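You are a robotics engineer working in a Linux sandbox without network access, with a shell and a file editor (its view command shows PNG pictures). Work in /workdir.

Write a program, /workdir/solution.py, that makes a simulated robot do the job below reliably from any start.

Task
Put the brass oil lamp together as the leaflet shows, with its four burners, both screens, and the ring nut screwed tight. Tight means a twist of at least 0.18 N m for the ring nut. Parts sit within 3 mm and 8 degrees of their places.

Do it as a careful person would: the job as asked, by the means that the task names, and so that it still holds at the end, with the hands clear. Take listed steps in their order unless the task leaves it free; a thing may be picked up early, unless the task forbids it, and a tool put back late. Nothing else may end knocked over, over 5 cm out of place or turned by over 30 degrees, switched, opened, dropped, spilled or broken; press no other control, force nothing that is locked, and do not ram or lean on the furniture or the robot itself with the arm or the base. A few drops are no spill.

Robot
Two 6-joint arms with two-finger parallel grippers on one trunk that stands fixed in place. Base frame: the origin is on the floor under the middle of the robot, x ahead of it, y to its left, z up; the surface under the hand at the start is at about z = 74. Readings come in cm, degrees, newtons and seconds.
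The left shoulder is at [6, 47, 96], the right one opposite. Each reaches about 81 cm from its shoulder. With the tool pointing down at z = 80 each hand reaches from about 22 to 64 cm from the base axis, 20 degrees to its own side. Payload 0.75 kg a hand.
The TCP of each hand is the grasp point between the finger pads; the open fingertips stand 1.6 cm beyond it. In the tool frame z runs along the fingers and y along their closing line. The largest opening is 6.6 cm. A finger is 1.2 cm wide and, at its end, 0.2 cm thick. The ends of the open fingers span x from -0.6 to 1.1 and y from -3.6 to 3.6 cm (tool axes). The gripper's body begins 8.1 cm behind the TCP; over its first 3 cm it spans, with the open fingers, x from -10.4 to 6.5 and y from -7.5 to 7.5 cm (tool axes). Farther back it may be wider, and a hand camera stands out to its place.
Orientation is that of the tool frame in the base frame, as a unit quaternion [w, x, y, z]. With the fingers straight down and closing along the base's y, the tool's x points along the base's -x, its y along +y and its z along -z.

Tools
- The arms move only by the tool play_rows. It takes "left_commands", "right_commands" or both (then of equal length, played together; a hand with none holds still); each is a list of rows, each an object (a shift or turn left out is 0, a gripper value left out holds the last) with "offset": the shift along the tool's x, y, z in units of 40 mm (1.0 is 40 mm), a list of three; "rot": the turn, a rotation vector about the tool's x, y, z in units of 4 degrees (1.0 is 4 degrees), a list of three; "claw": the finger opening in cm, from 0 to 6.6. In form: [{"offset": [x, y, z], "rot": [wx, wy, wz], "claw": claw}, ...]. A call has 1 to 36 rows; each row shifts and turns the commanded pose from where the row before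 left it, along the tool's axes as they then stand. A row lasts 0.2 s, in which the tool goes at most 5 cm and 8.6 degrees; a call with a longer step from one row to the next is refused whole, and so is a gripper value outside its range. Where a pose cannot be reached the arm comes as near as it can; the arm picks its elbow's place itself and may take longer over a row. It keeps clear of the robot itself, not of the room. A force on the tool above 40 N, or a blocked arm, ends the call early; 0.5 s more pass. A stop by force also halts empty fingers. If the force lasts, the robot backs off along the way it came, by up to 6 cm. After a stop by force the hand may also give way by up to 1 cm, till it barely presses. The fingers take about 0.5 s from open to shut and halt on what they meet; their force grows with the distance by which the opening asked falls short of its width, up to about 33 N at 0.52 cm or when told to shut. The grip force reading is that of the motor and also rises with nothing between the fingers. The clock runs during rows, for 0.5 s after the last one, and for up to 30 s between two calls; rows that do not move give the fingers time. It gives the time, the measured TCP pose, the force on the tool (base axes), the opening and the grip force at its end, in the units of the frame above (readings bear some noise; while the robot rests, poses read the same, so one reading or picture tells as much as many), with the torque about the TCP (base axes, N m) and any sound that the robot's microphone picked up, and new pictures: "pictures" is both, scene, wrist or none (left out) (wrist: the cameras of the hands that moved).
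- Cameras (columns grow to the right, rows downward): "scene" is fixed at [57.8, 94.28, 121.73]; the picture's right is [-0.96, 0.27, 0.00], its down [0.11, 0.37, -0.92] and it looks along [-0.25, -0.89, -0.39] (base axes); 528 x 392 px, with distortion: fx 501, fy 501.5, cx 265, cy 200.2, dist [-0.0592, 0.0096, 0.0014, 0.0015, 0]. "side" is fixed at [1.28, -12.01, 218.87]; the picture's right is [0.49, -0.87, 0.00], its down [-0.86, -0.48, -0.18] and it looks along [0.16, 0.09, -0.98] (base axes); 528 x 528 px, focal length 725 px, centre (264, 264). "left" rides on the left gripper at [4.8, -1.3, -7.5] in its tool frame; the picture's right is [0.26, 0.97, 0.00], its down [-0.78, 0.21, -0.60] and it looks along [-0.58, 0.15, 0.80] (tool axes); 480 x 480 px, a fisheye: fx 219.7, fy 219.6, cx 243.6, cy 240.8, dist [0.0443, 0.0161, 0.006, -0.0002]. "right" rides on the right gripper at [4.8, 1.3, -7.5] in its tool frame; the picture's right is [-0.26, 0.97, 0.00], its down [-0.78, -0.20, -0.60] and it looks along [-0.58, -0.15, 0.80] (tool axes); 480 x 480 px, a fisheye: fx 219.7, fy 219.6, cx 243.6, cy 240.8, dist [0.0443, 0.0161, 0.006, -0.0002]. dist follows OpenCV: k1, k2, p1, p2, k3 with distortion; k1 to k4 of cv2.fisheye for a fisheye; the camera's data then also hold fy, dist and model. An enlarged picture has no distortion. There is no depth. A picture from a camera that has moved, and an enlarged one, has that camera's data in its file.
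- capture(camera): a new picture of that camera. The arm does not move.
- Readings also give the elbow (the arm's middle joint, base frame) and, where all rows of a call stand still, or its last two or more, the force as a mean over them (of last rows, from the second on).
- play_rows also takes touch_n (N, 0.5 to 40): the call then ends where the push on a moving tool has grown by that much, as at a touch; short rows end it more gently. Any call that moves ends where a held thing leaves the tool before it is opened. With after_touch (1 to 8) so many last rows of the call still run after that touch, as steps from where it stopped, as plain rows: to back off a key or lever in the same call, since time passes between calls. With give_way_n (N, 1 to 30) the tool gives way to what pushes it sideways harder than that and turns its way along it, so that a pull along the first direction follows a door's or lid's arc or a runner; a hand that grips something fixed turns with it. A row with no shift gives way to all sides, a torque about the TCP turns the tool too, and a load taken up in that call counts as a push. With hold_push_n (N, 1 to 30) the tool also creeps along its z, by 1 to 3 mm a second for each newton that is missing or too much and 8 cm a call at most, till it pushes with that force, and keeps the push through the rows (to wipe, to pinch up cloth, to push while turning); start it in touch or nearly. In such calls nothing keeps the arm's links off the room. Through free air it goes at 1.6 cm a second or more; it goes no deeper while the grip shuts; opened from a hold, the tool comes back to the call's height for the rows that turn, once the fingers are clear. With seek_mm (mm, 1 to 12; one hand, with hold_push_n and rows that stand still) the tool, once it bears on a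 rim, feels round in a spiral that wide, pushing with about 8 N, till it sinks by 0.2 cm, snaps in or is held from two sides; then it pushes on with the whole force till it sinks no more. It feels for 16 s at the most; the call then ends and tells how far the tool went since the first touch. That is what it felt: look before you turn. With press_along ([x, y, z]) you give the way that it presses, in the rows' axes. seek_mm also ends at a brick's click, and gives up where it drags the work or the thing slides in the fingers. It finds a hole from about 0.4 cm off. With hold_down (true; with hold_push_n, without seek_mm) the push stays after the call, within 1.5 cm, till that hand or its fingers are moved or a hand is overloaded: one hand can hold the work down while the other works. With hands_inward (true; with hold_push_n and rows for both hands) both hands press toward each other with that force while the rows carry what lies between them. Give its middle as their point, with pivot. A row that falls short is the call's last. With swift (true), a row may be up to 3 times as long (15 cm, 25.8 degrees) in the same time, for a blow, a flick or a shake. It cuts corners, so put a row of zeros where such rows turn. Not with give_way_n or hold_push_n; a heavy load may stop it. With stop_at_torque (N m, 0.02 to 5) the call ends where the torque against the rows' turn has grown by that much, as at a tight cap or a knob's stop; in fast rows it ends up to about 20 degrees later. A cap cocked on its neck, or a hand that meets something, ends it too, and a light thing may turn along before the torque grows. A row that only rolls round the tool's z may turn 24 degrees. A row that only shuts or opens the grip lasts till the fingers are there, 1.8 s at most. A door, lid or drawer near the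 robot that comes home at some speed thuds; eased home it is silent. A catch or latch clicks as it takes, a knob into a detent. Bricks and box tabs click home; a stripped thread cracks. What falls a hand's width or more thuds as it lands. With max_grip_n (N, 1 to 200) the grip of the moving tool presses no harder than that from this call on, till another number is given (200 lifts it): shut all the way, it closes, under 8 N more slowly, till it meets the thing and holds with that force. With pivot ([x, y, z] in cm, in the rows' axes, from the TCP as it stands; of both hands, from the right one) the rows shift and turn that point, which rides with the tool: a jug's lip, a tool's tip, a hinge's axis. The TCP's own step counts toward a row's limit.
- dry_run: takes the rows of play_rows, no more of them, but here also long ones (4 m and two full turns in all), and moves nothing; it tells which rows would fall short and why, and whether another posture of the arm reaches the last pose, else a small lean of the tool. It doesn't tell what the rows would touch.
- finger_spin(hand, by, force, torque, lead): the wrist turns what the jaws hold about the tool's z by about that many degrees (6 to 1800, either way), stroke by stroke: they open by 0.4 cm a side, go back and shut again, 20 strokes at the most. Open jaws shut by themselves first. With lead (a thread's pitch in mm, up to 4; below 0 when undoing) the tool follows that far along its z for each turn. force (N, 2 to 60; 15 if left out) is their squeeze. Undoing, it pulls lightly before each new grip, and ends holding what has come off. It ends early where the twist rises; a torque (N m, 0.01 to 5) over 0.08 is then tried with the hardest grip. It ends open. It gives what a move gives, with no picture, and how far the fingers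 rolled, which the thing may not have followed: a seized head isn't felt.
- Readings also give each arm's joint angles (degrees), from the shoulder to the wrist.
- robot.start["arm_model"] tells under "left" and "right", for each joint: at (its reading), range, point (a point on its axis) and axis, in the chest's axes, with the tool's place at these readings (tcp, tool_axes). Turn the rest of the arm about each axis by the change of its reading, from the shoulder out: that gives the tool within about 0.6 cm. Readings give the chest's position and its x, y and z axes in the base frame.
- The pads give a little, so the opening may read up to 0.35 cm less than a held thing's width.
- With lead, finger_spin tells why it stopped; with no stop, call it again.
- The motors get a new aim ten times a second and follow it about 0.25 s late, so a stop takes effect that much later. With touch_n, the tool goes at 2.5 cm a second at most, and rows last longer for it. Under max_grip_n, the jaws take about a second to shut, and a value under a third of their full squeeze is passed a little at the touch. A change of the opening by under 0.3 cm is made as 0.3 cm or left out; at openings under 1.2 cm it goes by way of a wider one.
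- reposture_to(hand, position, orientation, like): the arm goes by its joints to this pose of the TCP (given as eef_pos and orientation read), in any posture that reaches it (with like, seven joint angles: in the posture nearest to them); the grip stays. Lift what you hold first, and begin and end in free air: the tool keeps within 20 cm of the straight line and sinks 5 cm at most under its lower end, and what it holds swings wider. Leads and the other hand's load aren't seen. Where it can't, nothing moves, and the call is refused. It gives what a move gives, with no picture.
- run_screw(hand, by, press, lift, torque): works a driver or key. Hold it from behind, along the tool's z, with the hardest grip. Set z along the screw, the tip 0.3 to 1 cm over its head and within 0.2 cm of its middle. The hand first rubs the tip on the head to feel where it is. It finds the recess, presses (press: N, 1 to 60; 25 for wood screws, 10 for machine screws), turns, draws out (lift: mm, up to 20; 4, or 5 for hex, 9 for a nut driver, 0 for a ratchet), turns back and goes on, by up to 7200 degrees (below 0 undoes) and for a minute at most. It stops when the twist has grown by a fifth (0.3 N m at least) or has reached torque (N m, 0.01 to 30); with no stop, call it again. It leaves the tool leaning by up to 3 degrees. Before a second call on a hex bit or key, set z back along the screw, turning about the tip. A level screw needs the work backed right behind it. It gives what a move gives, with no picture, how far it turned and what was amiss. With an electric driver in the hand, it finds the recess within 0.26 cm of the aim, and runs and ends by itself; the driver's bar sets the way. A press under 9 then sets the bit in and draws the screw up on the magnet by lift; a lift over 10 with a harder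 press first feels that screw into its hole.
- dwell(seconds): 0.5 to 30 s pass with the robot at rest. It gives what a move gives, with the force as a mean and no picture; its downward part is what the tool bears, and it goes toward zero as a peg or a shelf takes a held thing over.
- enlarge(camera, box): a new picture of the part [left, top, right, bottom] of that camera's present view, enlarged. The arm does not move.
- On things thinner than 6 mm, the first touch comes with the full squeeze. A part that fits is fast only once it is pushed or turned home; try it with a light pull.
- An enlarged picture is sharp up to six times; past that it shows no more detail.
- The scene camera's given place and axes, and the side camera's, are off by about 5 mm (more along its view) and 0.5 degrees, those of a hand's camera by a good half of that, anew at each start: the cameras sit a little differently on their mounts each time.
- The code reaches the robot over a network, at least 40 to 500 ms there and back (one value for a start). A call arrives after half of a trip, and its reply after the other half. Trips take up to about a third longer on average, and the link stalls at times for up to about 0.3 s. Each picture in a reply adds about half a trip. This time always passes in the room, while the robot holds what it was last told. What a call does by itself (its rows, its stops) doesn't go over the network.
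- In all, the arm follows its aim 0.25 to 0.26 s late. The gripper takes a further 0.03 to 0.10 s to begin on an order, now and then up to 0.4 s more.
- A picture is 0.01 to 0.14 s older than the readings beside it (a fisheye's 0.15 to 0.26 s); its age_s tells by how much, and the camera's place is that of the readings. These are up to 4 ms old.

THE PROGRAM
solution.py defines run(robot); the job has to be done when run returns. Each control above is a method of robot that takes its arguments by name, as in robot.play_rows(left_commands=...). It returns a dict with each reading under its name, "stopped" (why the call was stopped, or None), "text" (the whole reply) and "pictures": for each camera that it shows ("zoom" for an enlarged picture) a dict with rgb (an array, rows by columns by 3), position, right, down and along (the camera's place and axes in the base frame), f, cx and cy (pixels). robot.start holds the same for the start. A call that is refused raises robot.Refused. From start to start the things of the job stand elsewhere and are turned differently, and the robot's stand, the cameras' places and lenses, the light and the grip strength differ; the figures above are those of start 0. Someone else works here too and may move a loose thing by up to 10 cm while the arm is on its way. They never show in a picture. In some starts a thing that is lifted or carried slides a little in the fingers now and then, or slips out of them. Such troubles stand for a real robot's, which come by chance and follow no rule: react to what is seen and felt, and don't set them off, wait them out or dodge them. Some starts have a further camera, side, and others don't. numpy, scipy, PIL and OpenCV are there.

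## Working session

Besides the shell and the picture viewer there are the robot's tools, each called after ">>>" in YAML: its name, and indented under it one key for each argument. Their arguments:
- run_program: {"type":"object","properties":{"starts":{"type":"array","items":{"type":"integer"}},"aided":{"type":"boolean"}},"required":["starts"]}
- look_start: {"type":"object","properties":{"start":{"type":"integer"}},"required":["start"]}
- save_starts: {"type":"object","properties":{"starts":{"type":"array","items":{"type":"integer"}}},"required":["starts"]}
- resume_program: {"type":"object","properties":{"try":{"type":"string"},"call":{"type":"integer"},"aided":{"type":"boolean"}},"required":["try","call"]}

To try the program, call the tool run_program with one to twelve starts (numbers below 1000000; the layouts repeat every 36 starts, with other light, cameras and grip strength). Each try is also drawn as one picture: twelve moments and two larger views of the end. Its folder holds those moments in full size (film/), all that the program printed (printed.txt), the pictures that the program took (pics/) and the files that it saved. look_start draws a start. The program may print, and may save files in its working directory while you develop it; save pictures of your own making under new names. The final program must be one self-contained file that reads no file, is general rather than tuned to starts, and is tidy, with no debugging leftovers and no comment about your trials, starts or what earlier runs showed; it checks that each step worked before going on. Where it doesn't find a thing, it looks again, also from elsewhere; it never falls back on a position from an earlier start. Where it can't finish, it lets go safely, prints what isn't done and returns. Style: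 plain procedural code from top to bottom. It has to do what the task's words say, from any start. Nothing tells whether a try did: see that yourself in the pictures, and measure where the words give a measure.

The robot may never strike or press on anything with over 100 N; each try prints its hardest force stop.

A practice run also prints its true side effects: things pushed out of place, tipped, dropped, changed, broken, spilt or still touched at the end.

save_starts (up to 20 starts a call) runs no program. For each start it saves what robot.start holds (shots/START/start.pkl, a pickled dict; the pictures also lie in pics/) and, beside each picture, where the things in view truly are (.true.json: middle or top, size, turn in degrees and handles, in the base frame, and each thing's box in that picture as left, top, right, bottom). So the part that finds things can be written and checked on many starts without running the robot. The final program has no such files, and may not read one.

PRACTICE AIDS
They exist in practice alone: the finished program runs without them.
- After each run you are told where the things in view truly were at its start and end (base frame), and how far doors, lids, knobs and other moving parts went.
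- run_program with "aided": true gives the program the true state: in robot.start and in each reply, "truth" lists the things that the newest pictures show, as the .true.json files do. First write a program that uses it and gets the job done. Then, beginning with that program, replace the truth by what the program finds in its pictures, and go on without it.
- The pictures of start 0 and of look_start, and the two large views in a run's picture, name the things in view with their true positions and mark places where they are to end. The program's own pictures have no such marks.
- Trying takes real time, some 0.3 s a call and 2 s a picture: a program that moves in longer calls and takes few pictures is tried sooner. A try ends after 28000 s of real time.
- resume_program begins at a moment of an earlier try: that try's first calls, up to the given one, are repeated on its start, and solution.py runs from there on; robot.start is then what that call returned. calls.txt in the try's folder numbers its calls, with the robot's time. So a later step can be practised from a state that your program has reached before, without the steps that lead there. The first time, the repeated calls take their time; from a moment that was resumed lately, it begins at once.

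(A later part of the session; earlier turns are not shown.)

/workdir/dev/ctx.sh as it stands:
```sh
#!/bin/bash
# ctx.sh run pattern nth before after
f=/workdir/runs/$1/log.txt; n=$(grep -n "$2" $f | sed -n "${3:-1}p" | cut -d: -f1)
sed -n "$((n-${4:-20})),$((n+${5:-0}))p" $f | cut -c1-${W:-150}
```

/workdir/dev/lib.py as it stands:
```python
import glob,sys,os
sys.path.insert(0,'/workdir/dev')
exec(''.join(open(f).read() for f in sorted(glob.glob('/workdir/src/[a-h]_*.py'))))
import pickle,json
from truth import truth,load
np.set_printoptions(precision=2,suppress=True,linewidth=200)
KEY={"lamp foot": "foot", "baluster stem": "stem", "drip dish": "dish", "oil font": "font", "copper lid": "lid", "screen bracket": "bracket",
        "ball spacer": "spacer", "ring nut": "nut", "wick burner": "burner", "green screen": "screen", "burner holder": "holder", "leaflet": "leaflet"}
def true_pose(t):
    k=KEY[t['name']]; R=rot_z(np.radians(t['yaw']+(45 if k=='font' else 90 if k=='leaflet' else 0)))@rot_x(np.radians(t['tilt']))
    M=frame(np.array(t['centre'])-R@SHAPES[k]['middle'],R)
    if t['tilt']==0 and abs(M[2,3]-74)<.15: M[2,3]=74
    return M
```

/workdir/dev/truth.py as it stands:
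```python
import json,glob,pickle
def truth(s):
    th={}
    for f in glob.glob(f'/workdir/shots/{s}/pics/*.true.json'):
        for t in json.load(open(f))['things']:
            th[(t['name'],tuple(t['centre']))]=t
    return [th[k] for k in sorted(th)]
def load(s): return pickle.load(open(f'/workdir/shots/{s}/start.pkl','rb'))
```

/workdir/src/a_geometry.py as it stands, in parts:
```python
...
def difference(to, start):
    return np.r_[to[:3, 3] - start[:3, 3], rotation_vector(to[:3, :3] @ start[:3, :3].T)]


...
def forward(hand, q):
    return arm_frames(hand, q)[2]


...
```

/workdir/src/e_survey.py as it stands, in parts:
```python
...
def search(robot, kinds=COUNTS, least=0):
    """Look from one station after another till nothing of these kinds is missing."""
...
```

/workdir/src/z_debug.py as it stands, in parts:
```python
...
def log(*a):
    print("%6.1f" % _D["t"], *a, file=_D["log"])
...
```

```bash
cd /workdir/dev; python - <<'E'
from lib import *
R=[r for r in pickle.load(open('../runs/025_start8/rec.pkl','rb')) if 'st' in r]
for st in range(3):
  for sp in (5,1.5,.6):
    o=[]
    for dz in (0,.6,1.):
        M=np.array([difference(forward('left',r['q']),forward('left',r['target']))[:3] for r in R if r['st']==st and r['speed']==sp and r['dz']==dz])[1:]
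        o.append('%s +-%s'%(M.mean(0),M.std(0)))
    print(st,sp,*o,sep=' | ')
E
```

```text
0 | 5 | [ 0.06 -0.03  0.1 ] +-[0.02 0.05 0.04] | [ 0.02 -0.11  0.1 ] +-[0.04 0.03 0.11] | [ 0.02 -0.08  0.09] +-[0.06 0.02 0.08]
0 | 1.5 | [ 0.01 -0.06  0.11] +-[0.04 0.03 0.04] | [ 0.02 -0.09  0.07] +-[0.04 0.01 0.07] | [ 0.05 -0.1  -0.06] +-[0.05 0.05 0.1 ]
0 | 0.6 | [-0.03  0.    0.05] +-[0.02 0.08 0.03] | [ 0.03 -0.05 -0.07] +-[0.06 0.03 0.02] | [ 0.02 -0.03 -0.11] +-[0.04 0.01 0.04]
1 | 5 | [0.01 0.02 0.09] +-[0.04 0.07 0.03] | [ 0.01 -0.08 -0.01] +-[0.08 0.05 0.03] | [ 0.   -0.08  0.04] +-[0.06 0.02 0.1 ]
1 | 1.5 | [ 0.1  -0.02  0.06] +-[0.07 0.04 0.04] | [ 0.07 -0.07 -0.06] +-[0.01 0.01 0.17] | [ 0.06 -0.08 -0.07] +-[0.04 0.04 0.18]
1 | 0.6 | [ 0.1  -0.07  0.07] +-[0.05 0.04 0.03] | [ 0.08 -0.1  -0.13] +-[0.06 0.04 0.04] | [ 0.06 -0.14  0.06] +-[0.06 0.04 0.13]
2 | 5 | [ 0.27 -0.04  0.41] +-[0.06 0.07 0.14] | [ 0.21 -0.03  0.09] +-[0.06 0.06 0.22] | [ 0.14 -0.03 -0.04] +-[0.02 0.06 0.13]
2 | 1.5 | [ 0.1  -0.14  0.37] +-[0.08 0.06 0.21] | [ 0.03 -0.05 -0.1 ] +-[0.05 0.04 0.13] | [ 0.04  0.02 -0.16] +-[0.03 0.07 0.19]
2 | 0.6 | [ 0.15 -0.18  0.4 ] +-[0.06 0.19 0.35] | [ 0.18 -0.17  0.28] +-[0.07 0.11 0.51] | [ 0.18 -0.17  0.09] +-[0.05 0.03 0.24]
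```

```bash
cd /workdir; grep -n "jaws .* 0 -> 4\.[0-3]" runs/022_start*/log.txt | head -20; for s in 0 1 2 4 5 6 7 8; do echo "== $s"; cat runs/022_start$s/printed.txt | cut -c1-120 | uniq -c | head -20; done
```

```text
runs/022_start0/log.txt:432: 290.7   jaws left 0 -> 4.29 32.9 [0.0, 1.6, 3.7]
runs/022_start1/log.txt:457: 317.1   jaws left 0 -> 4.33 32.7 [-1.0, 2.2, 4.8]
runs/022_start2/log.txt:409: 249.7   jaws left 0 -> 4.36 20.3 [-9.8, 4.8, 2.8]
runs/022_start2/log.txt:1421: 868.5   jaws right 0 -> 4.08 20.3 [-16.5, -5.0, 6.0]
runs/022_start4/log.txt:484: 379.0   jaws left 0 -> 4.32 27.9 [1.2, -0.6, 6.2]
runs/022_start5/log.txt:146: 125.2   jaws right 0 -> 4.03 32.6 [2.2, 2.8, 4.9]
runs/022_start5/log.txt:457: 369.5   jaws left 0 -> 4.34 33.5 [-12.6, 6.4, 3.3]
runs/022_start6/log.txt:549: 378.0   jaws left 0 -> 4.33 33.2 [0.4, -0.1, 7.1]
runs/022_start6/log.txt:1743:1072.2   jaws right 0 -> 4.06 33.2 [-5.2, -5.1, 4.0]
runs/022_start7/log.txt:601: 326.0   jaws left 0 -> 4.36 25.9 [-0.9, -0.3, 5.3]
runs/022_start7/log.txt:1887:1076.1   jaws right 0 -> 4.06 26.3 [-7.7, -3.4, 3.3]
runs/022_start8/log.txt:516: 380.2   jaws left 0 -> 4.37 23.4 [0.0, 0.9, 5.4]
== 0
     13 the lid is not between the fingers
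      1 not done: lid, bracket, spacer, nut, tightening, screen 1, screen 2, inspection
      1 t 726.3 pics 268 cpu 130
== 1
     13 the lid is not between the fingers
      1 not done: lid, bracket, spacer, nut, tightening, screen 1, screen 2, inspection
      1 t 764.2 pics 263 cpu 119
== 2
      3 the burner 1 has slipped
      1 the nut is not in its place
      9 not found: nut
      1 not done: nut, tightening, screen 1, screen 2, inspection
      1 t 1769.5 pics 692 cpu 313
== 4
     13 the lid is not between the fingers
      1 not done: lid, bracket, spacer, nut, tightening, screen 1, screen 2, inspection
      1 t 803.2 pics 273 cpu 164
== 5
     13 the lid is not between the fingers
      1 not done: lid, bracket, spacer, nut, tightening, screen 1, screen 2, inspection
      1 t 842.4 pics 264 cpu 136
== 6
      1 the arm was stopped: stopped in row 9 (right hand): the held thing left the tool; the commanded pose is now the measured
      1 the grip on the font is amiss
      1 the font is not between the fingers
      1 the spacer doesn't sit right
      1 the grip on the nut is amiss
      1 the arm was stopped: stopped in row 6 (right hand): the held thing left the tool; the commanded pose is now the measured
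      1 the lamp is put together
      1 t 1520.9 pics 576 cpu 259
== 7
      1 the burner 2 has slipped
      1 the lid has slipped
      1 the bracket is not between the fingers
      5 there is no free way for the left arm
      1 the lamp is put together
      1 t 1425.4 pics 550 cpu 228
== 8
      1 the grip on the burner 3 is amiss
     12 the lid is not between the fingers
      1 not done: lid, bracket, spacer, nut, tightening, screen 1, screen 2, inspection
      1 t 856.4 pics 290 cpu 145
```

```bash
cd /workdir; W=190 dev/ctx.sh 022_start5 "jaws right 0 -> 4.03" 1 6 12; echo; W=190 dev/ctx.sh 022_start6 "jaws right 0 -> 4.06" 1 22 22
```

```text
 117.2      -> nut at [30.02  8.44 75.49] moved [0.01 0.01 0.  ] [0.09 0.02 0.01] true [32.9, 7.3, 74.9] yaw 69.0 tilt 101 err [-0.11  0.12  0.04]
 118.8   move right call 85 [34.38  6.58 76.14] az 133 tilt 35 miss [0.1  0.14 0.28] 0.7 F [-6.3, -7.2, 4.7] w 6.19
 120.1   move right call 86 [34.4   6.57 75.68] az 133 tilt 35 miss [0.12 0.12 0.17] 0.5 F [-2.2, -4.2, 4.0] w 6.19
 121.4   move right call 87 [34.12  6.27 76.23] az 134 tilt 35 miss [-0.15 -0.17 -0.23] 0.5 F [6.8, 10.2, -7.4] w 6.19
 122.5   move right call 88 [34.16  6.3  75.59] az 134 tilt 35 miss [-0.11 -0.14 -0.27] 0.6 F [-13.3, -16.2, 5.1] w 6.19
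 123.6   move right call 89 [34.31  6.5  75.57] az 134 tilt 35 miss [0.04 0.06 0.06] 0.1 F [-15.3, -18.1, 5.4] w 6.19
 125.2   jaws right 0 -> 4.03 32.6 [2.2, 2.8, 4.9]
 127.7   move right call 91 [34.5   6.65 79.64] az 133 tilt 35 miss [0.09 0.05 0.06] 0.4 F [11.5, 15.8, -7.0] w 4.03
 127.7   fit f062 pic 61 right nut: e0.79 f0.95 s1.1 n249
 127.7      -> nut at [30.23  8.61 79.61] moved [-0.01 -0.03  0.06] [ 0.7  -0.88  1.24] true [33.1, 7.6, 79.0] yaw 70.0 tilt 100 err [-0.05  0.07  0.09]
 143.2   move right call 94 [ 38.04 -30.42  82.57] az 143 tilt 70 miss [ 0.02 -0.01 -0.02] 0.3 F [-9.7, -1.1, 4.6] w 4.03
 143.2   fit f063 pic 62 right nut: e0.76 f0.86 s0.6 n269
 143.2      -> nut at [ 37.12 -30.04  77.97] moved [-0.01  0.   -0.01] [ 0.2   0.02 -0.09] true [37.1, -30.1, 81.0] yaw -139.0 tilt 0 err [ 0.03  0.05 -0.03]
 143.2 > set_down right nut
 145.7   move right call 96 [ 38.01 -30.36  80.63] az 143 tilt 69 miss [-0.01  0.01  0.02] 0.1 F [-10.0, -2.1, 4.5] w 4.03
 147.7   move right call 97 [ 38.02 -30.32  79.42] az 143 tilt 69 miss [0.01 0.05 0.01] 0.1 F [-11.1, -1.9, 4.4] w 4.03
 149.2   move right call 98 [ 37.96 -30.35  78.66] az 143 tilt 69 miss [-0.06  0.03  0.05] 0.1 F [-12.6, -1.0, 5.9] w 4.03
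 149.2 > let_go right nut
 151.1   jaws right 5.23 -> 5.24 0.1 [-1.0, 0.1, -0.2]

1050.4   move right call 754 [30.85 -5.35 75.92] az -11 tilt 19 miss [-0.02 -0.13  0.08] 0.4 F [-5.3, -11.3, 5.3] w 3.98
1050.4 > let_go right nut
1052.3   jaws right 5.23 -> 5.11 0.1 [-1.1, 1.3, 5.3]
1054.6   move right call 756 [29.57 -5.23 79.74] az -12 tilt 19 miss [ 0.01 -0.02 -0.  ] 0.2 F [3.7, 8.9, -6.3] w 5.19
1054.6   fit f572 pic 395 right nut: e0.78 f0.94 s1.0 n220
1054.6      -> nut at [27.58 -3.53 75.46] moved [ 0.03 -0.18 -0.  ] [ 3.44 -1.33 -0.23] true [30.2, -5.0, 74.9] yaw 61.0 tilt 102 err [-0.03  0.06 -0.04]
1054.6 STATE 24nut call 757
1054.6 == work_on nut cpu 199
1054.6 > move nut
1054.6 > grasp nut
1061.8   move right call 758 [31.52 -6.01 82.58] az 126 tilt 30 miss [0.06 0.07 0.13] 0.2 F [2.9, 2.4, 4.3] w 6.2
1061.8   fit f573 pic 396 right nut: e0.80 f0.97 s0.2 n207
1061.8      -> nut at [27.61 -3.52 75.46] moved [ 0.02  0.01 -0.  ] [-0.12 -0.86 -0.22] true [30.2, -5.0, 74.9] yaw 61.0 tilt 102 err [-0.    0.06  0.  ]
1064.2   move right call 760 [31.51 -6.1  80.04] az 126 tilt 30 miss [ 0.03 -0.03  0.03] 0.4 F [3.0, 1.7, 4.6] w 6.2
1066.0   move right call 761 [31.38 -6.01 77.93] az 125 tilt 29 miss [-0.1   0.07 -0.07] 0.3 F [2.9, 2.8, 3.4] w 6.2
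1066.0   fit f574 pic 397 right nut: e0.79 f0.96 s0.5 n290
1066.0      -> nut at [27.59 -3.52 75.45] moved [-0.02 -0.   -0.01] [-0.34 -0.02  0.12] true [30.2, -5.0, 74.9] yaw 61.0 tilt 102 err [-0.02  0.07  0.  ]
1067.9   move right call 763 [31.34 -6.14 76.54] az 126 tilt 29 miss [-0.13 -0.07  0.02] 0.2 F [-8.0, -6.5, 4.0] w 6.2
1067.9   fit f575 pic 398 right nut: e0.79 f0.96 s0.7 n276
1067.9      -> nut at [27.6  -3.51 75.45] moved [ 0.02  0.01 -0.  ] [-0.08 -0.04 -0.01] true [30.2, -5.0, 74.9] yaw 61.0 tilt 102 err [-0.    0.07  0.01]
1069.6   move right call 765 [31.48 -6.08 75.91] az 126 tilt 29 miss [-0.   -0.02 -0.01] 0.1 F [-7.5, -8.3, 4.6] w 6.2
1070.7   move right call 766 [31.51 -6.05 75.61] az 125 tilt 29 miss [0.03 0.01 0.04] 0.3 F [-5.6, -6.5, 6.1] w 6.2
1072.2   jaws right 0 -> 4.06 33.2 [-5.2, -5.1, 4.0]
1074.7   move right call 768 [31.5  -6.09 79.54] az 125 tilt 29 miss [-0.05 -0.06 -0.06] 0.2 F [5.7, 5.9, -7.6] w 4.06
1074.7   fit f576 pic 399 right nut: e0.81 f0.96 s1.3 n242
1074.7      -> nut at [27.59 -3.56 79.43] moved [-0.03 -0.03  0.04] [ 0.62 -0.7   1.44] true [30.2, -4.9, 78.8] yaw 62.0 tilt 101 err [ 0.02 -0.01  0.1 ]
1085.0   move right call 771 [ 38.52   6.02 102.68] az 113 tilt 74 miss [-0.08  0.01  0.05] 0.3 F [-12.8, -10.5, -1.5] w 4.06
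1085.0   fit f577 pic 400 right nut: e0.78 f0.87 s0.5 n259
1085.0      -> nut at [37.91  6.83 98.11] moved [-0.    0.01 -0.01] [ 0.13 -0.07 -0.11] true [37.8, 6.8, 101.2] yaw -166.0 tilt 1 err [ 0.1   0.04 -0.08]
1085.0 > insert right nut
1085.0 > watch left
1089.3   move left call 773 [ 31.13   8.12 102.64] az -0 tilt 25 miss [ 0.02 -0.06  0.17] 0.2 F [-4.1, 10.5, -3.1] w 6.55
1089.3 > check_lamp left
1089.3   fit f578 pic 401 left foot: e0.72 f0.88 s2.8 n75
1089.3      -> foot at [37.92  6.74 73.98] moved [-0.1  -0.09 -0.  ] [ 0.   -0.03  0.  ] true [38.0, 6.8, 84.5] yaw 9.0 tilt 0 err [-0.1  -0.06  0.03]
1089.3   fit f579 pic 402 right foot: e0.14 f0.21 s3.3 n28 BAD
1089.3   fit f580 pic 402 right nut: e0.81 f0.89 s0.3 n306
1089.3      -> nut at [38.01  6.87 98.16] moved [-0.    0.01 -0.  ] [ 0.02  0.02 -0.13] true [37.9, 6.8, 101.2] yaw -166.0 tilt 1 err [ 0.1   0.07 -0.03]
1089.3   fit f581 pic 403 left foot: e0.78 f0.99 s2.7 n30
1089.3      -> foot at [37.89  6.76 73.98] moved [-0.03  0.03 -0.  ] [-0.   -0.02 -0.  ] true [38.0, 6.8, 84.5] yaw 9.0 tilt 0 err [-0.14 -0.04  0.03]
1089.3   fit f582 pic 403 left nut: e0.79 f0.85 s2.2 n301
1089.3      -> nut at [38.05  6.83 98.36] moved [ 0.03 -0.05  0.2 ] [-0.41 -0.08  0.66] true [37.9, 6.8, 101.2] yaw -166.0 tilt 1 err [0.13 0.05 0.16]
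1092.5   move right call 777 [ 38.38   6.   101.25] az 113 tilt 74 miss [0.05 0.06 0.24] 0.1 F [3.1, 1.7, 3.0] w 4.06
1092.5   fit f583 pic 404 right foot: e0.80 f0.87 s3.2 n31
1092.5      -> foot at [37.98  6.77 73.97] moved [ 0.21 -0.02 -0.  ] [ 0.    0.01 -0.  ] true [38.0, 6.8, 84.5] yaw 9.0 tilt 0 err [-0.04 -0.03  0.02]
```

```bash
cd /workdir; W=190 dev/ctx.sh 022_start6 "grip on the nut is amiss" 1 26 14 | grep -v "^ *[0-9.]* *fit"; W=190 dev/ctx.sh 022_start6 "nut has\|held thing left" 3 12 2
```

```text
 932.9   off spacer [0.02 0.   0.29] [-0.07 -0.15  0.16]
 932.9 STATE 20nut call 683
 932.9 == work_on nut cpu 181
 932.9 > move nut
 932.9 > grasp nut
 941.7   move left call 684 [ 29.86  41.75 105.79] az 1 tilt 10 miss [-0.07 -0.25 -0.04] 0.3 F [7.7, -2.3, 2.9] w 6.55
 945.2   move right call 685 [56.37 -7.75 82.62] az 58 tilt 15 miss [-0.26  0.12  0.02] 0.2 F [-22.2, -15.3, -0.6] w 6.2
 945.2      -> nut at [53.44 -9.9  75.45] moved [ 0.02 -0.01  0.03] [ 0.04 -0.11 -0.03] true [55.8, -8.3, 74.9] yaw 122.0 tilt 101 err [ 0.13 -0.02 -0.04]
 947.5   move right call 687 [56.69 -7.78 80.15] az 58 tilt 15 miss [-0.03 -0.01 -0.2 ] 0.2 F [-13.4, -9.8, 1.9] w 6.2
 949.2   move right call 688 [56.52 -7.97 77.98] az 57 tilt 15 miss [-0.19 -0.2  -0.37] 0.4 F [-1.3, -1.3, 2.3] w 6.2
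 949.2      -> nut at [53.42 -9.91 75.46] moved [-0.02 -0.01  0.01] [-0.08  0.05  0.02] true [55.8, -8.3, 74.9] yaw 122.0 tilt 101 err [ 0.11 -0.02 -0.04]
 951.1   move right call 690 [56.69 -7.83 76.8 ] az 58 tilt 15 miss [-0.   -0.05 -0.05] 0.2 F [-10.5, -7.0, 3.1] w 6.2
 951.1      -> nut at [53.43 -9.91 75.46] moved [ 0.01 -0.01  0.  ] [ 0.02 -0.02  0.05] true [55.8, -8.3, 74.9] yaw 122.0 tilt 101 err [ 0.12 -0.03 -0.04]
 952.8   move right call 692 [56.76 -7.78 76.23] az 57 tilt 15 miss [ 0.05  0.   -0.03] 0.2 F [-2.4, -3.3, 3.0] w 6.2
 953.9   move right call 693 [56.8  -7.73 76.08] az 57 tilt 15 miss [0.09 0.05 0.18] 0.4 F [5.1, 3.6, 3.6] w 6.2
 955.1   move right call 694 [56.63 -7.83 76.99] az 57 tilt 15 miss [-0.07 -0.05  0.14] 0.5 F [-3.5, -3.0, -4.9] w 6.2
 956.4   move right call 695 [56.46 -7.93 75.8 ] az 58 tilt 14 miss [-0.24 -0.15 -0.45] 1.0 F [-14.8, -11.3, 7.8] w 6.16
 957.5   move right call 696 [56.84 -7.64 76.07] az 57 tilt 16 miss [0.14 0.14 0.17] 0.6 F [24.1, 16.4, -5.7] w 6.2
 958.8   move right call 697 [56.82 -7.77 76.87] az 57 tilt 15 miss [0.11 0.01 0.02] 0.4 F [22.3, 16.2, -5.9] w 6.2
 960.0   move right call 698 [56.68 -7.94 76.37] az 57 tilt 15 miss [-0.03 -0.16  0.12] 0.2 F [-4.4, -3.2, 3.4] w 6.2
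 961.1   move right call 699 [56.52 -8.02 75.81] az 58 tilt 14 miss [-0.19 -0.24 -0.09] 0.7 F [-20.4, -16.1, 7.7] w 6.2
 962.6   move right call 700 [56.49 -7.63 76.9 ] az 58 tilt 15 miss [-0.22  0.15  0.05] 0.4 F [-4.0, -3.8, -4.6] w 6.2
 963.9   jaws right 0 -> 0.0 25.7 [6.4, 4.7, -4.8]
 963.9 < grasp TROUBLE the grip on the nut is amiss
 963.9 < move TROUBLE the grip on the nut is amiss
 963.9 == TROUBLE the grip on the nut is amiss
 963.9 > free_hand left
 964.8   jaws left 6.6 -> 6.55 0.0 [3.5, -1.3, 0.2]
 966.8   move left call 703 [ 28.99  41.79 109.53] az 2 tilt 9 miss [ 0.03 -0.07 -0.11] 0.4 F [1.4, 0.0, -6.3] w 6.55
 966.8 > free_hand right
 967.9   jaws right 3 -> 3.0 0.0 [7.2, 6.6, -4.1]
 970.2   move right call 705 [55.9  -8.16 81.02] az 58 tilt 16 miss [-0.06  0.13 -0.18] 0.3 F [20.8, 14.5, -4.7] w 3.0
 970.2 STATE 21nut call 705
 970.2 == work_on nut cpu 186
 970.2 > move nut
 970.2 > grasp nut
 975.4   move left call 706 [ 30.    42.01 106.03] az -1 tilt 10 miss [0.01 0.01 0.03] 0.2 F [1.4, -1.3, 4.8] w 6.55
 976.9   move right call 707 [56.64 -7.92 82.91] az 57 tilt 20 miss [-0.01 -0.05  0.05] 0.3 F [11.0, 8.3, -3.5] w 6.2
 116.3      -> stem at [34.6  16.56 74.  ] moved [ 0.    0.01 -0.  ] [-0. -0. -0.] true [34.7, 16.6, 76.2] yaw 41.0 tilt 0 err [-0.1  -0.04  0.05]
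 118.0   move right call 95 [34.04 16.3  77.23] az 30 tilt 55 miss [ 0.03  0.08 -0.02] 0.1 F [-3.9, -16.3, 6.1] w 5.58
 119.0   move right call 96 [34.04 16.19 76.89] az 30 tilt 55 miss [ 0.03 -0.03 -0.01] 0.2 F [-0.4, 1.3, 2.8] w 5.58
 120.6   jaws right 0 -> 3.47 33.5 [0.8, 8.2, 3.9]
 123.1   move right call 98 [34.08 16.13 80.72] az 30 tilt 55 miss [ 0.   -0.03 -0.16] 0.4 F [6.1, 22.0, -10.7] w 3.47
 123.1   fit f059 pic 62 right stem: e0.65 f0.81 s0.3 n264
 123.1      -> stem at [34.67 16.45 77.86] moved [0.02 0.   0.01] [ 0.17 -0.48  0.01] true [34.8, 16.4, 80.1] yaw 41.0 tilt 0 err [-0.15  0.05  0.01]
 127.2 STOPPED stopped in row 9 (right hand): the held thing left the tool; the commanded pose is now the measured one
 127.2 SOUND heard: thud
 127.2 SOUND heard: thud
 127.2   move right call 100 [34.14 15.14 96.93] az 29 tilt 56 miss [-4.1   8.81 -4.02] 89.1 F [3.8, 11.7, 3.1] w 0.0
 127.2 < move TROUBLE the arm was stopped: stopped in row 9 (right hand): the held thing left the tool; the commanded pose is now the measured one
 127.2 == TROUBLE the arm was stopped: stopped in row 9 (right hand): the held thing left the tool; the commanded pose is now the measured one
 127.2 > free_hand right
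 129.1   jaws right 3 -> 3.0 0.1 [-0.1, -3.3, -0.6]
```

```bash
cd /workdir; awk '$1>976 && $1<1051' runs/022_start6/log.txt | grep -v "  fit f" | cut -c1-175 | head -70
```

```text
 976.9   move right call 707 [56.64 -7.92 82.91] az 57 tilt 20 miss [-0.01 -0.05  0.05] 0.3 F [11.0, 8.3, -3.5] w 6.2
 976.9      -> nut at [ 53.8  -10.24  75.47] moved [ 0.36 -0.33  0.01] [-0.06  0.02 -2.77] true [56.3, -8.8, 74.9] yaw 119.0 tilt 101 err [ 0.06  0.02 -0.03]
 979.2   move right call 709 [56.83 -8.59 79.42] az 57 tilt 19 miss [-0.28 -0.23 -0.95] 1.5 F [-6.4, -4.8, 2.2] w 6.2
 980.6   move right call 710 [57.11 -8.43 78.07] az 55 tilt 20 miss [-0.   -0.07 -0.3 ] 0.4 F [6.7, 5.2, 2.1] w 6.2
 980.6      -> nut at [ 53.79 -10.24  75.47] moved [-0.01 -0.    0.  ] [ 0.02  0.02 -0.02] true [56.3, -8.8, 74.9] yaw 119.0 tilt 101 err [ 0.05  0.02 -0.03]
 982.5   move right call 712 [57.22 -8.33 77.27] az 54 tilt 20 miss [0.12 0.03 0.4 ] 0.4 F [3.8, 2.3, 3.6] w 6.2
 982.5      -> nut at [ 53.8  -10.25  75.48] moved [ 0.01 -0.    0.  ] [-0.   -0.01  0.01] true [56.3, -8.8, 74.9] yaw 119.0 tilt 101 err [ 0.06  0.01 -0.02]
 984.1   move right call 714 [57.15 -8.28 76.41] az 54 tilt 20 miss [0.03 0.08 0.14] 0.3 F [-18.7, -13.3, 4.0] w 6.2
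 985.4   move right call 715 [57.22 -8.21 76.18] az 54 tilt 20 miss [0.1  0.15 0.27] 0.6 F [-4.5, -3.7, 4.2] w 6.2
 986.7   move right call 716 [57.28 -8.24 77.02] az 55 tilt 20 miss [0.16 0.12 0.16] 0.6 F [12.1, 8.6, -6.1] w 6.2
 988.0   move right call 717 [57.02 -8.51 75.85] az 55 tilt 19 miss [-0.09 -0.15 -0.42] 0.6 F [4.6, 2.5, 6.0] w 6.2
 989.0   move right call 718 [57.01 -8.49 75.86] az 55 tilt 20 miss [-0.1  -0.13 -0.06] 0.5 F [7.8, 5.2, -3.5] w 6.2
 990.6   jaws right 0 -> 3.98 33.0 [9.2, 6.2, 0.1]
 992.9 STOPPED stopped in row 6 (right hand): the held thing left the tool; the commanded pose is now the measured one
 992.9   move right call 720 [57.07 -8.27 79.12] az 54 tilt 20 miss [ 0.14  0.18 -0.76] 0.6 F [-4.9, -2.9, -0.7] w 0.0
 992.9 < move TROUBLE the arm was stopped: stopped in row 6 (right hand): the held thing left the tool; the commanded pose is now the measured one
 992.9 == TROUBLE the arm was stopped: stopped in row 6 (right hand): the held thing left the tool; the commanded pose is now the measured one
 992.9 > free_hand right
 994.4   jaws right 3 -> 3.0 0.1 [-4.1, -3.1, -0.3]
 994.4 > lose nut
 996.6   move right call 722 [56.49 -9.   84.56] az 53 tilt 22 miss [0.24 0.36 1.67] 1.6 F [18.5, 13.4, -3.3] w 3.0
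 996.6 > take_command right
 997.5 STATE 22nut call 723
 997.5 == work_on nut cpu 190
 997.5 > search
1002.1   move right call 724 [ 30.08 -42.04 106.09] az 1 tilt 10 miss [ 0.08 -0.03  0.07] 0.2 F [8.5, 2.6, 4.3] w 6.59
1003.2   move left call 725 [ 29.98  42.02 105.96] az -1 tilt 10 miss [-0.02  0.02 -0.04] 0.3 F [4.2, -0.7, -2.7] w 6.55
1003.2 > scan left
1004.8   move right call 727 [ 29.98 -42.09 105.94] az -0 tilt 10 miss [-0.02 -0.09 -0.06] 0.1 F [6.9, 0.7, 4.2] w 6.59
1004.8 > scan right
1004.8      -> screen 1 at [ 45.85 -12.74  74.6 ] moved [-0.    0.01  0.  ] [ 0.05  0.03 -0.01] true [45.7, -12.8, 78.2] yaw -74.0 tilt 0 err [0.14 0.06 0.05]
1004.8      -> screen 2 at [ 47.5  -18.52  74.6 ] moved [0.01 0.01 0.  ] [ 0.04 -0.01  0.  ] true [47.4, -18.6, 78.2] yaw -74.0 tilt 0 err [0.11 0.08 0.05]
1010.0   move left call 732 [ 36.05  12.68 106.31] az -10 tilt 15 miss [ 0.06 -0.32  0.33] 0.4 F [-7.3, 9.9, -5.1] w 6.55
1010.0 > scan left
1010.0      -> screen 1 at [ 45.85 -12.74  74.6 ] moved [-0.  0. -0.] [-0.04 -0.    0.03] true [45.7, -12.8, 78.2] yaw -74.0 tilt 0 err [0.15 0.06 0.05]
1010.0      -> screen 2 at [ 47.5  -18.51  74.6 ] moved [ 0. -0. -0.] [-0.02  0.   -0.02] true [47.4, -18.6, 78.2] yaw -74.0 tilt 0 err [0.11 0.09 0.05]
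1010.0 STATE 23nut call 736
1010.0 == work_on nut cpu 192
1010.0 > move nut
1010.0 > grasp nut
1019.9   move left call 737 [ 30.03  41.77 106.16] az 0 tilt 10 miss [ 0.03 -0.24  0.18] 0.2 F [8.3, -3.5, 4.1] w 6.55
1024.7   move right call 738 [56.94 -8.1  82.89] az 55 tilt 20 miss [-0.04 -0.03  0.  ] 0.4 F [-17.3, -12.6, 2.4] w 6.2
1024.7      -> nut at [ 53.7  -10.11  75.48] moved [-0.01 -0.09  0.02] [-0.29  0.2  -0.14] true [56.2, -8.6, 74.9] yaw 119.0 tilt 102 err [ 0.05 -0.03 -0.02]
1027.0   move right call 740 [56.96 -8.05 80.52] az 56 tilt 20 miss [-0.04  0.15  0.15] 0.5 F [5.0, 4.0, 4.7] w 6.2
1028.9   move right call 741 [56.92 -8.32 78.17] az 56 tilt 19 miss [-0.08 -0.13 -0.19] 0.4 F [-4.1, -2.4, 4.0] w 6.2
1028.9      -> nut at [ 53.7  -10.1   75.48] moved [0.   0.01 0.  ] [0.08 0.06 0.02] true [56.2, -8.6, 74.9] yaw 119.0 tilt 102 err [ 0.05 -0.02 -0.02]
1030.8   move right call 743 [57.02 -8.28 76.82] az 56 tilt 19 miss [ 0.02 -0.1  -0.05] 0.4 F [-17.5, -12.0, 4.3] w 6.2
1030.8      -> nut at [ 53.71 -10.12  75.48] moved [ 0.01 -0.02 -0.  ] [-0.03 -0.04  0.01] true [56.2, -8.6, 74.9] yaw 119.0 tilt 102 err [ 0.06 -0.04 -0.02]
1032.5   move right call 745 [57.23 -8.06 76.54] az 55 tilt 20 miss [0.22 0.14 0.27] 0.5 F [3.0, 2.1, 4.5] w 6.2
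1033.7   move right call 746 [57.01 -8.22 75.83] az 55 tilt 20 miss [-0.   -0.02 -0.09] 0.4 F [-5.4, -4.1, 5.3] w 6.2
1035.3   jaws right 0 -> 3.98 33.3 [-10.5, -8.1, 4.6]
1037.8   move right call 748 [56.94 -8.29 79.77] az 55 tilt 20 miss [-0.07  0.06 -0.07] 0.3 F [1.4, 1.6, -7.0] w 3.98
1037.8      -> nut at [ 53.62 -10.12  79.43] moved [-0.07  0.02 -0.  ] [-0.2  -0.52 -0.2 ] true [56.1, -8.6, 78.8] yaw 119.0 tilt 101 err [ 0.08 -0.06  0.03]
1044.5   move right call 750 [30.85 -5.14 79.91] az -10 tilt 19 miss [-0.01  0.08  0.05] 0.2 F [1.7, 3.0, 3.2] w 3.98
1044.5      -> nut at [27.54 -3.27 79.53] moved [-0.01  0.01  0.  ] [-0.07  0.16 -0.08] true [30.1, -4.7, 78.9] yaw 60.0 tilt 101 err [ 0.02 -0.01  0.06]
1044.5 > set_down right nut
1047.0   move right call 752 [30.83 -5.19 78.06] az -10 tilt 19 miss [-0.04  0.03  0.21] 0.1 F [2.4, 3.4, 3.1] w 3.98
1048.9   move right call 753 [30.78 -5.28 76.54] az -10 tilt 19 miss [-0.09 -0.07 -0.1 ] 0.1 F [0.4, 1.6, 2.9] w 3.98
1050.4   move right call 754 [30.85 -5.35 75.92] az -11 tilt 19 miss [-0.02 -0.13  0.08] 0.4 F [-5.3, -11.3, 5.3] w 3.98
1050.4 > let_go right nut
```

```bash
cd /workdir; W=175 dev/ctx.sh 022_start7 "jaws right 0 -> 4.06" 1 4 9;  W=175 dev/ctx.sh 022_start2 "jaws right 0 -> 4.08" 1 4 9
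```

```text
1072.2   fit f643 pic 432 right nut: e0.79 f0.96 s0.7 n283
1072.2      -> nut at [ 49.86 -33.76  75.46] moved [ 0.    0.01 -0.  ] [-0.07 -0.01 -0.01] true [49.1, -31.0, 74.9] yaw -147.0 tilt 101 err [-0.85 -0.28 -0.01]
1073.6   move right call 848 [ 47.83 -30.83  76.15] az -44 tilt 4 miss [-0.09 -0.02 -0.1 ] 0.1 F [2.5, 1.0, 3.9] w 6.2
1074.6   move right call 849 [ 47.95 -30.78  75.93] az -40 tilt 5 miss [0.03 0.04 0.03] 0.5 F [-8.8, -4.0, 4.4] w 6.2
1076.1   jaws right 0 -> 4.06 26.3 [-7.7, -3.4, 3.3]
1078.5   move right call 851 [ 48.14 -30.68  79.93] az -40 tilt 4 miss [ 0.05  0.11 -0.01] 0.3 F [-1.3, -0.1, -8.5] w 4.06
1078.5   fit f644 pic 433 right nut: e0.79 f0.96 s1.2 n253
1078.5      -> nut at [ 50.08 -33.68  79.49] moved [ 0.02 -0.09  0.04] [ 0.18 -0.13 -1.38] true [49.4, -30.9, 78.8] yaw -149.0 tilt 101 err [-0.87 -0.26  0.14]
1087.0   move right call 853 [ 35.3   -6.29 101.64] az 132 tilt 96 miss [0.01 0.04 0.08] 0.2 F [1.1, 1.4, 2.1] w 4.06
1087.0   fit f645 pic 434 right nut: e0.79 f0.87 s0.5 n278
1087.0      -> nut at [34.6  -5.47 98.2 ] moved [-0.01 -0.    0.01] [0.11 0.3  0.04] true [35.2, -5.2, 101.2] yaw -134.0 tilt 0 err [-0.58 -0.25  0.01]
1087.0 > insert right nut
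1087.0 > watch left
1092.5   move left call 855 [ 40.02   1.74 100.35] az -120 tilt 40 miss [ 0.03  0.2  -0.03] 0.1 F [-11.9, 9.9, -3.3] w 6.6
 864.2   fit f500 pic 342 right nut: e0.79 f0.96 s0.3 n269
 864.2      -> nut at [ 47.51 -17.57  75.47] moved [ 0. -0.  0.] [ 0.07 -0.17 -0.01] true [49.9, -19.6, 74.9] yaw 42.0 tilt 102 err [-0.4  -0.16  0.02]
 865.9   move right call 638 [ 50.65 -21.19  75.68] az 133 tilt 39 miss [-0.12 -0.05 -0.09] 0.4 F [-11.8, -5.6, 4.2] w 6.25
 866.9   move right call 639 [ 50.81 -21.12  75.38] az 132 tilt 39 miss [ 0.04  0.02 -0.04] 0.1 F [-14.2, -5.1, 5.1] w 6.25
 868.5   jaws right 0 -> 4.08 20.3 [-16.5, -5.0, 6.0]
 870.9   move right call 641 [ 50.95 -21.    79.42] az 131 tilt 39 miss [0.06 0.06 0.06] 0.4 F [20.0, 5.9, -7.4] w 4.08
 870.9   fit f501 pic 343 right nut: e0.80 f0.98 s0.8 n230
 870.9      -> nut at [ 47.67 -17.45  79.54] moved [-0.01 -0.02  0.01] [ 0.06  0.45 -0.46] true [50.0, -19.5, 78.9] yaw 42.0 tilt 101 err [-0.35 -0.14  0.07]
 880.6   move right call 644 [ 37.19   9.49 103.05] az 13 tilt 63 miss [-0.08 -0.06  0.17] 0.6 F [-1.5, -7.9, 1.0] w 4.08
 880.6   fit f502 pic 344 right nut: e0.82 f0.92 s0.4 n243
 880.6      -> nut at [38.02  9.64 98.29] moved [ 0.01 -0.   -0.  ] [-0.02 -0.19 -0.07] true [38.1, 9.9, 101.3] yaw 105.0 tilt 0 err [-0.1  -0.28 -0.01]
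 880.6 > insert right nut
 880.6 > watch left
 885.1   move left call 646 [ 36.89  18.46 100.62] az -75 tilt 40 miss [ 0.06 -0.   -0.1 ] 0.3 F [-5.6, 4.2, 0.5] w 6.55
```

```bash
cd /workdir; W=175 dev/ctx.sh 022_start7 "TROUBLE there is no free way" 1 12 30 | grep -v "  fit f"; python - <<'E'
import re,glob,numpy as np,collections
D=collections.defaultdict(list)
for f in glob.glob('runs/022_start*/log.txt'):
    for l in open(f):
        m=re.search(r'fit f\d+ pic \d+ (\w+) ([a-z]+)[ \d]*: e([\d.]+) f([\d.]+) s([\d.]+) n(\d+)',l)
        if m: D[m[2]].append([float(x) for x in m.groups()[2:]])
for k,v in D.items():
    v=np.array(v); print(k,len(v),np.histogram(v[:,0],[0,.2,.3,.4,.5,.55,.6,.7,1])[0],'s',np.histogram(v[:,2],[0,1,2,3,4.5,99])[0])
E
```

```text
 830.1      -> spacer at [ 39.58 -44.11  74.  ] moved [-0.01  0.    0.  ] [ 0.  0. -0.] true [40.7, -43.9, 75.4] yaw 6.0 tilt 0 err [-1.12 -0.21 -0.05]
 831.5   move right call 683 [ 39.94 -44.14  76.97] az -1 tilt 5 miss [ 0.06 -0.03 -0.02] 0.1 F [1.8, 0.2, 4.3] w 4.75
 832.6   move right call 684 [ 39.88 -44.13  76.66] az -1 tilt 5 miss [ 0.   -0.02  0.03] 0.2 F [3.2, 0.9, 4.6] w 4.75
 833.6   jaws right 0 -> 2.71 26.3 [-0.1, 1.1, 6.6]
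 836.0   move right call 686 [ 39.97 -44.21  80.48] az -1 tilt 5 miss [ 0.12 -0.02 -0.16] 0.4 F [0.8, 1.0, -9.2] w 2.71
 836.0      -> spacer at [ 39.7  -44.2   77.88] moved [-0.    0.01  0.01] [ 0.09 -0.01 -0.  ] true [40.8, -44.0, 79.1] yaw 6.0 tilt 0 err [-1.09 -0.2   0.13]
 842.2   move right call 688 [ 34.54  -5.17 100.65] az 91 tilt 5 miss [-0.06  0.01 -0.11] 0.2 F [-9.8, -13.3, -7.5] w 2.71
 842.2      -> spacer at [34.54 -5.44 98.04] moved [-0.    0.   -0.01] [-0.03  0.09 -0.  ] true [35.2, -5.1, 99.3] yaw 97.0 tilt 1 err [-0.66 -0.33  0.09]
 842.2 > insert right spacer
 842.2 > watch left
 842.2 < watch TROUBLE there is no free way for the left arm
 842.2 < insert TROUBLE there is no free way for the left arm
 842.2 < move TROUBLE there is no free way for the left arm
 842.2 == TROUBLE there is no free way for the left arm
 842.2 > free_hand right
 844.3   move right call 690 [ 34.48  -5.11 101.17] az 91 tilt 5 miss [-0.07  0.06  0.02] 0.2 F [-10.0, -14.4, -7.2] w 2.71
 844.3 > take_command right
 850.5   move right call 692 [ 39.65 -31.41  80.57] az 20 tilt 5 miss [ 0.02  0.   -0.04] 0.1 F [1.4, 1.5, 4.1] w 2.71
 850.5 > set_down right spacer
 852.4   move right call 693 [ 39.64 -31.48  78.71] az 17 tilt 5 miss [ 0.01 -0.07  0.1 ] 0.2 F [2.5, 0.9, 3.8] w 2.71
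 854.2   move right call 694 [ 39.55 -31.41  77.28] az 18 tilt 5 miss [-0.09  0.   -0.13] 0.2 F [0.3, 0.1, 3.7] w 2.71
 855.6   move right call 695 [ 39.53 -31.41  76.71] az 18 tilt 5 miss [-0.1  0.   0.1] 0.3 F [-7.4, -2.7, 8.4] w 2.71
 855.6 > let_go right spacer
 856.5   jaws right 3.78 -> 3.8 0.1 [-5.6, -3.7, 3.9]
 858.5   move right call 697 [ 39.16 -31.45  80.51] az 19 tilt 5 miss [-0.02  0.11 -0.03] 0.3 F [8.6, 3.8, -6.2] w 3.8
 858.5      -> spacer at [ 39.32 -31.5   74.  ] moved [-0.07 -0.    0.  ] [ 0.    0.01 -0.  ] true [40.3, -31.2, 75.4] yaw 26.0 tilt 0 err [-0.98 -0.3  -0.05]
 858.5 STATE 18spacer call 698
 858.5 == work_on spacer cpu 161
 858.5 > move spacer
 858.5 > grasp spacer
 861.4   move right call 699 [ 39.53 -31.45  83.6 ] az 29 tilt 5 miss [-0.04 -0.09 -0.01] 0.5 F [-0.2, 0.3, -7.7] w 4.82
 861.4      -> spacer at [ 39.37 -31.53  74.  ] moved [ 0.05 -0.02  0.  ] [-0.  0.  0.] true [40.3, -31.2, 75.4] yaw 26.0 tilt 0 err [-0.93 -0.33 -0.05]
 863.3   move right call 701 [ 39.61 -31.38  81.14] az 32 tilt 5 miss [-0.02  0.01  0.04] 0.3 F [1.6, 1.1, 5.5] w 4.82
 865.1   move right call 702 [ 39.69 -31.32  79.16] az 33 tilt 5 miss [0.07 0.06 0.06] 0.3 F [1.9, 0.9, 5.0] w 4.82
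 865.1      -> spacer at [ 39.33 -31.52  74.01] moved [-0.04  0.    0.  ] [ 0.  0. -0.] true [40.3, -31.2, 75.4] yaw 26.0 tilt 0 err [-0.97 -0.32 -0.04]
 866.9   move right call 704 [ 39.6  -31.43  77.65] az 27 tilt 5 miss [ 0.01 -0.05  0.06] 0.3 F [4.0, 0.7, 4.4] w 4.82
 866.9      -> spacer at [ 39.33 -31.52  74.01] moved [0. 0. 0.] [ 0.  0. -0.] true [40.3, -31.2, 75.4] yaw 26.0 tilt 0 err [-0.97 -0.32 -0.04]
left 16 [ 0  0  0  0  0  0  0 16] s [8 7 1 0 0]
right 16 [ 0  0  0  0  0  0  0 16] s [9 7 0 0 0]
foot 757 [  3   3   9  19  15  13  55 640] s [610 110  20  17   0]
dish 252 [14 20  7  7 10 21 95 78] s [88 72 37 34 21]
font 670 [  2   0   0   1   4  21 213 429] s [497 153  15   2   3]
screen 312 [  2   2   1   0   0   0  56 251] s [219  61   9  10  13]
lid 255 [ 2  5  2  1  8 65 93 79] s [207  36   6   6   0]
bracket 220 [  2   0   1   2  14   5  39 157] s [148  62   8   2   0]
nut 180 [  6   4   2   2   0   6  30 130] s [122  36   8   5   9]
burner 767 [ 10   7   4  11  35  94 295 311] s [653  80  17   6  11]
stem 255 [  0   0   0   0   1   4 134 116] s [215  31   5   4   0]
spacer 143 [  0   0   0   0   0   5  25 113] s [120  20   3   0   0]
```

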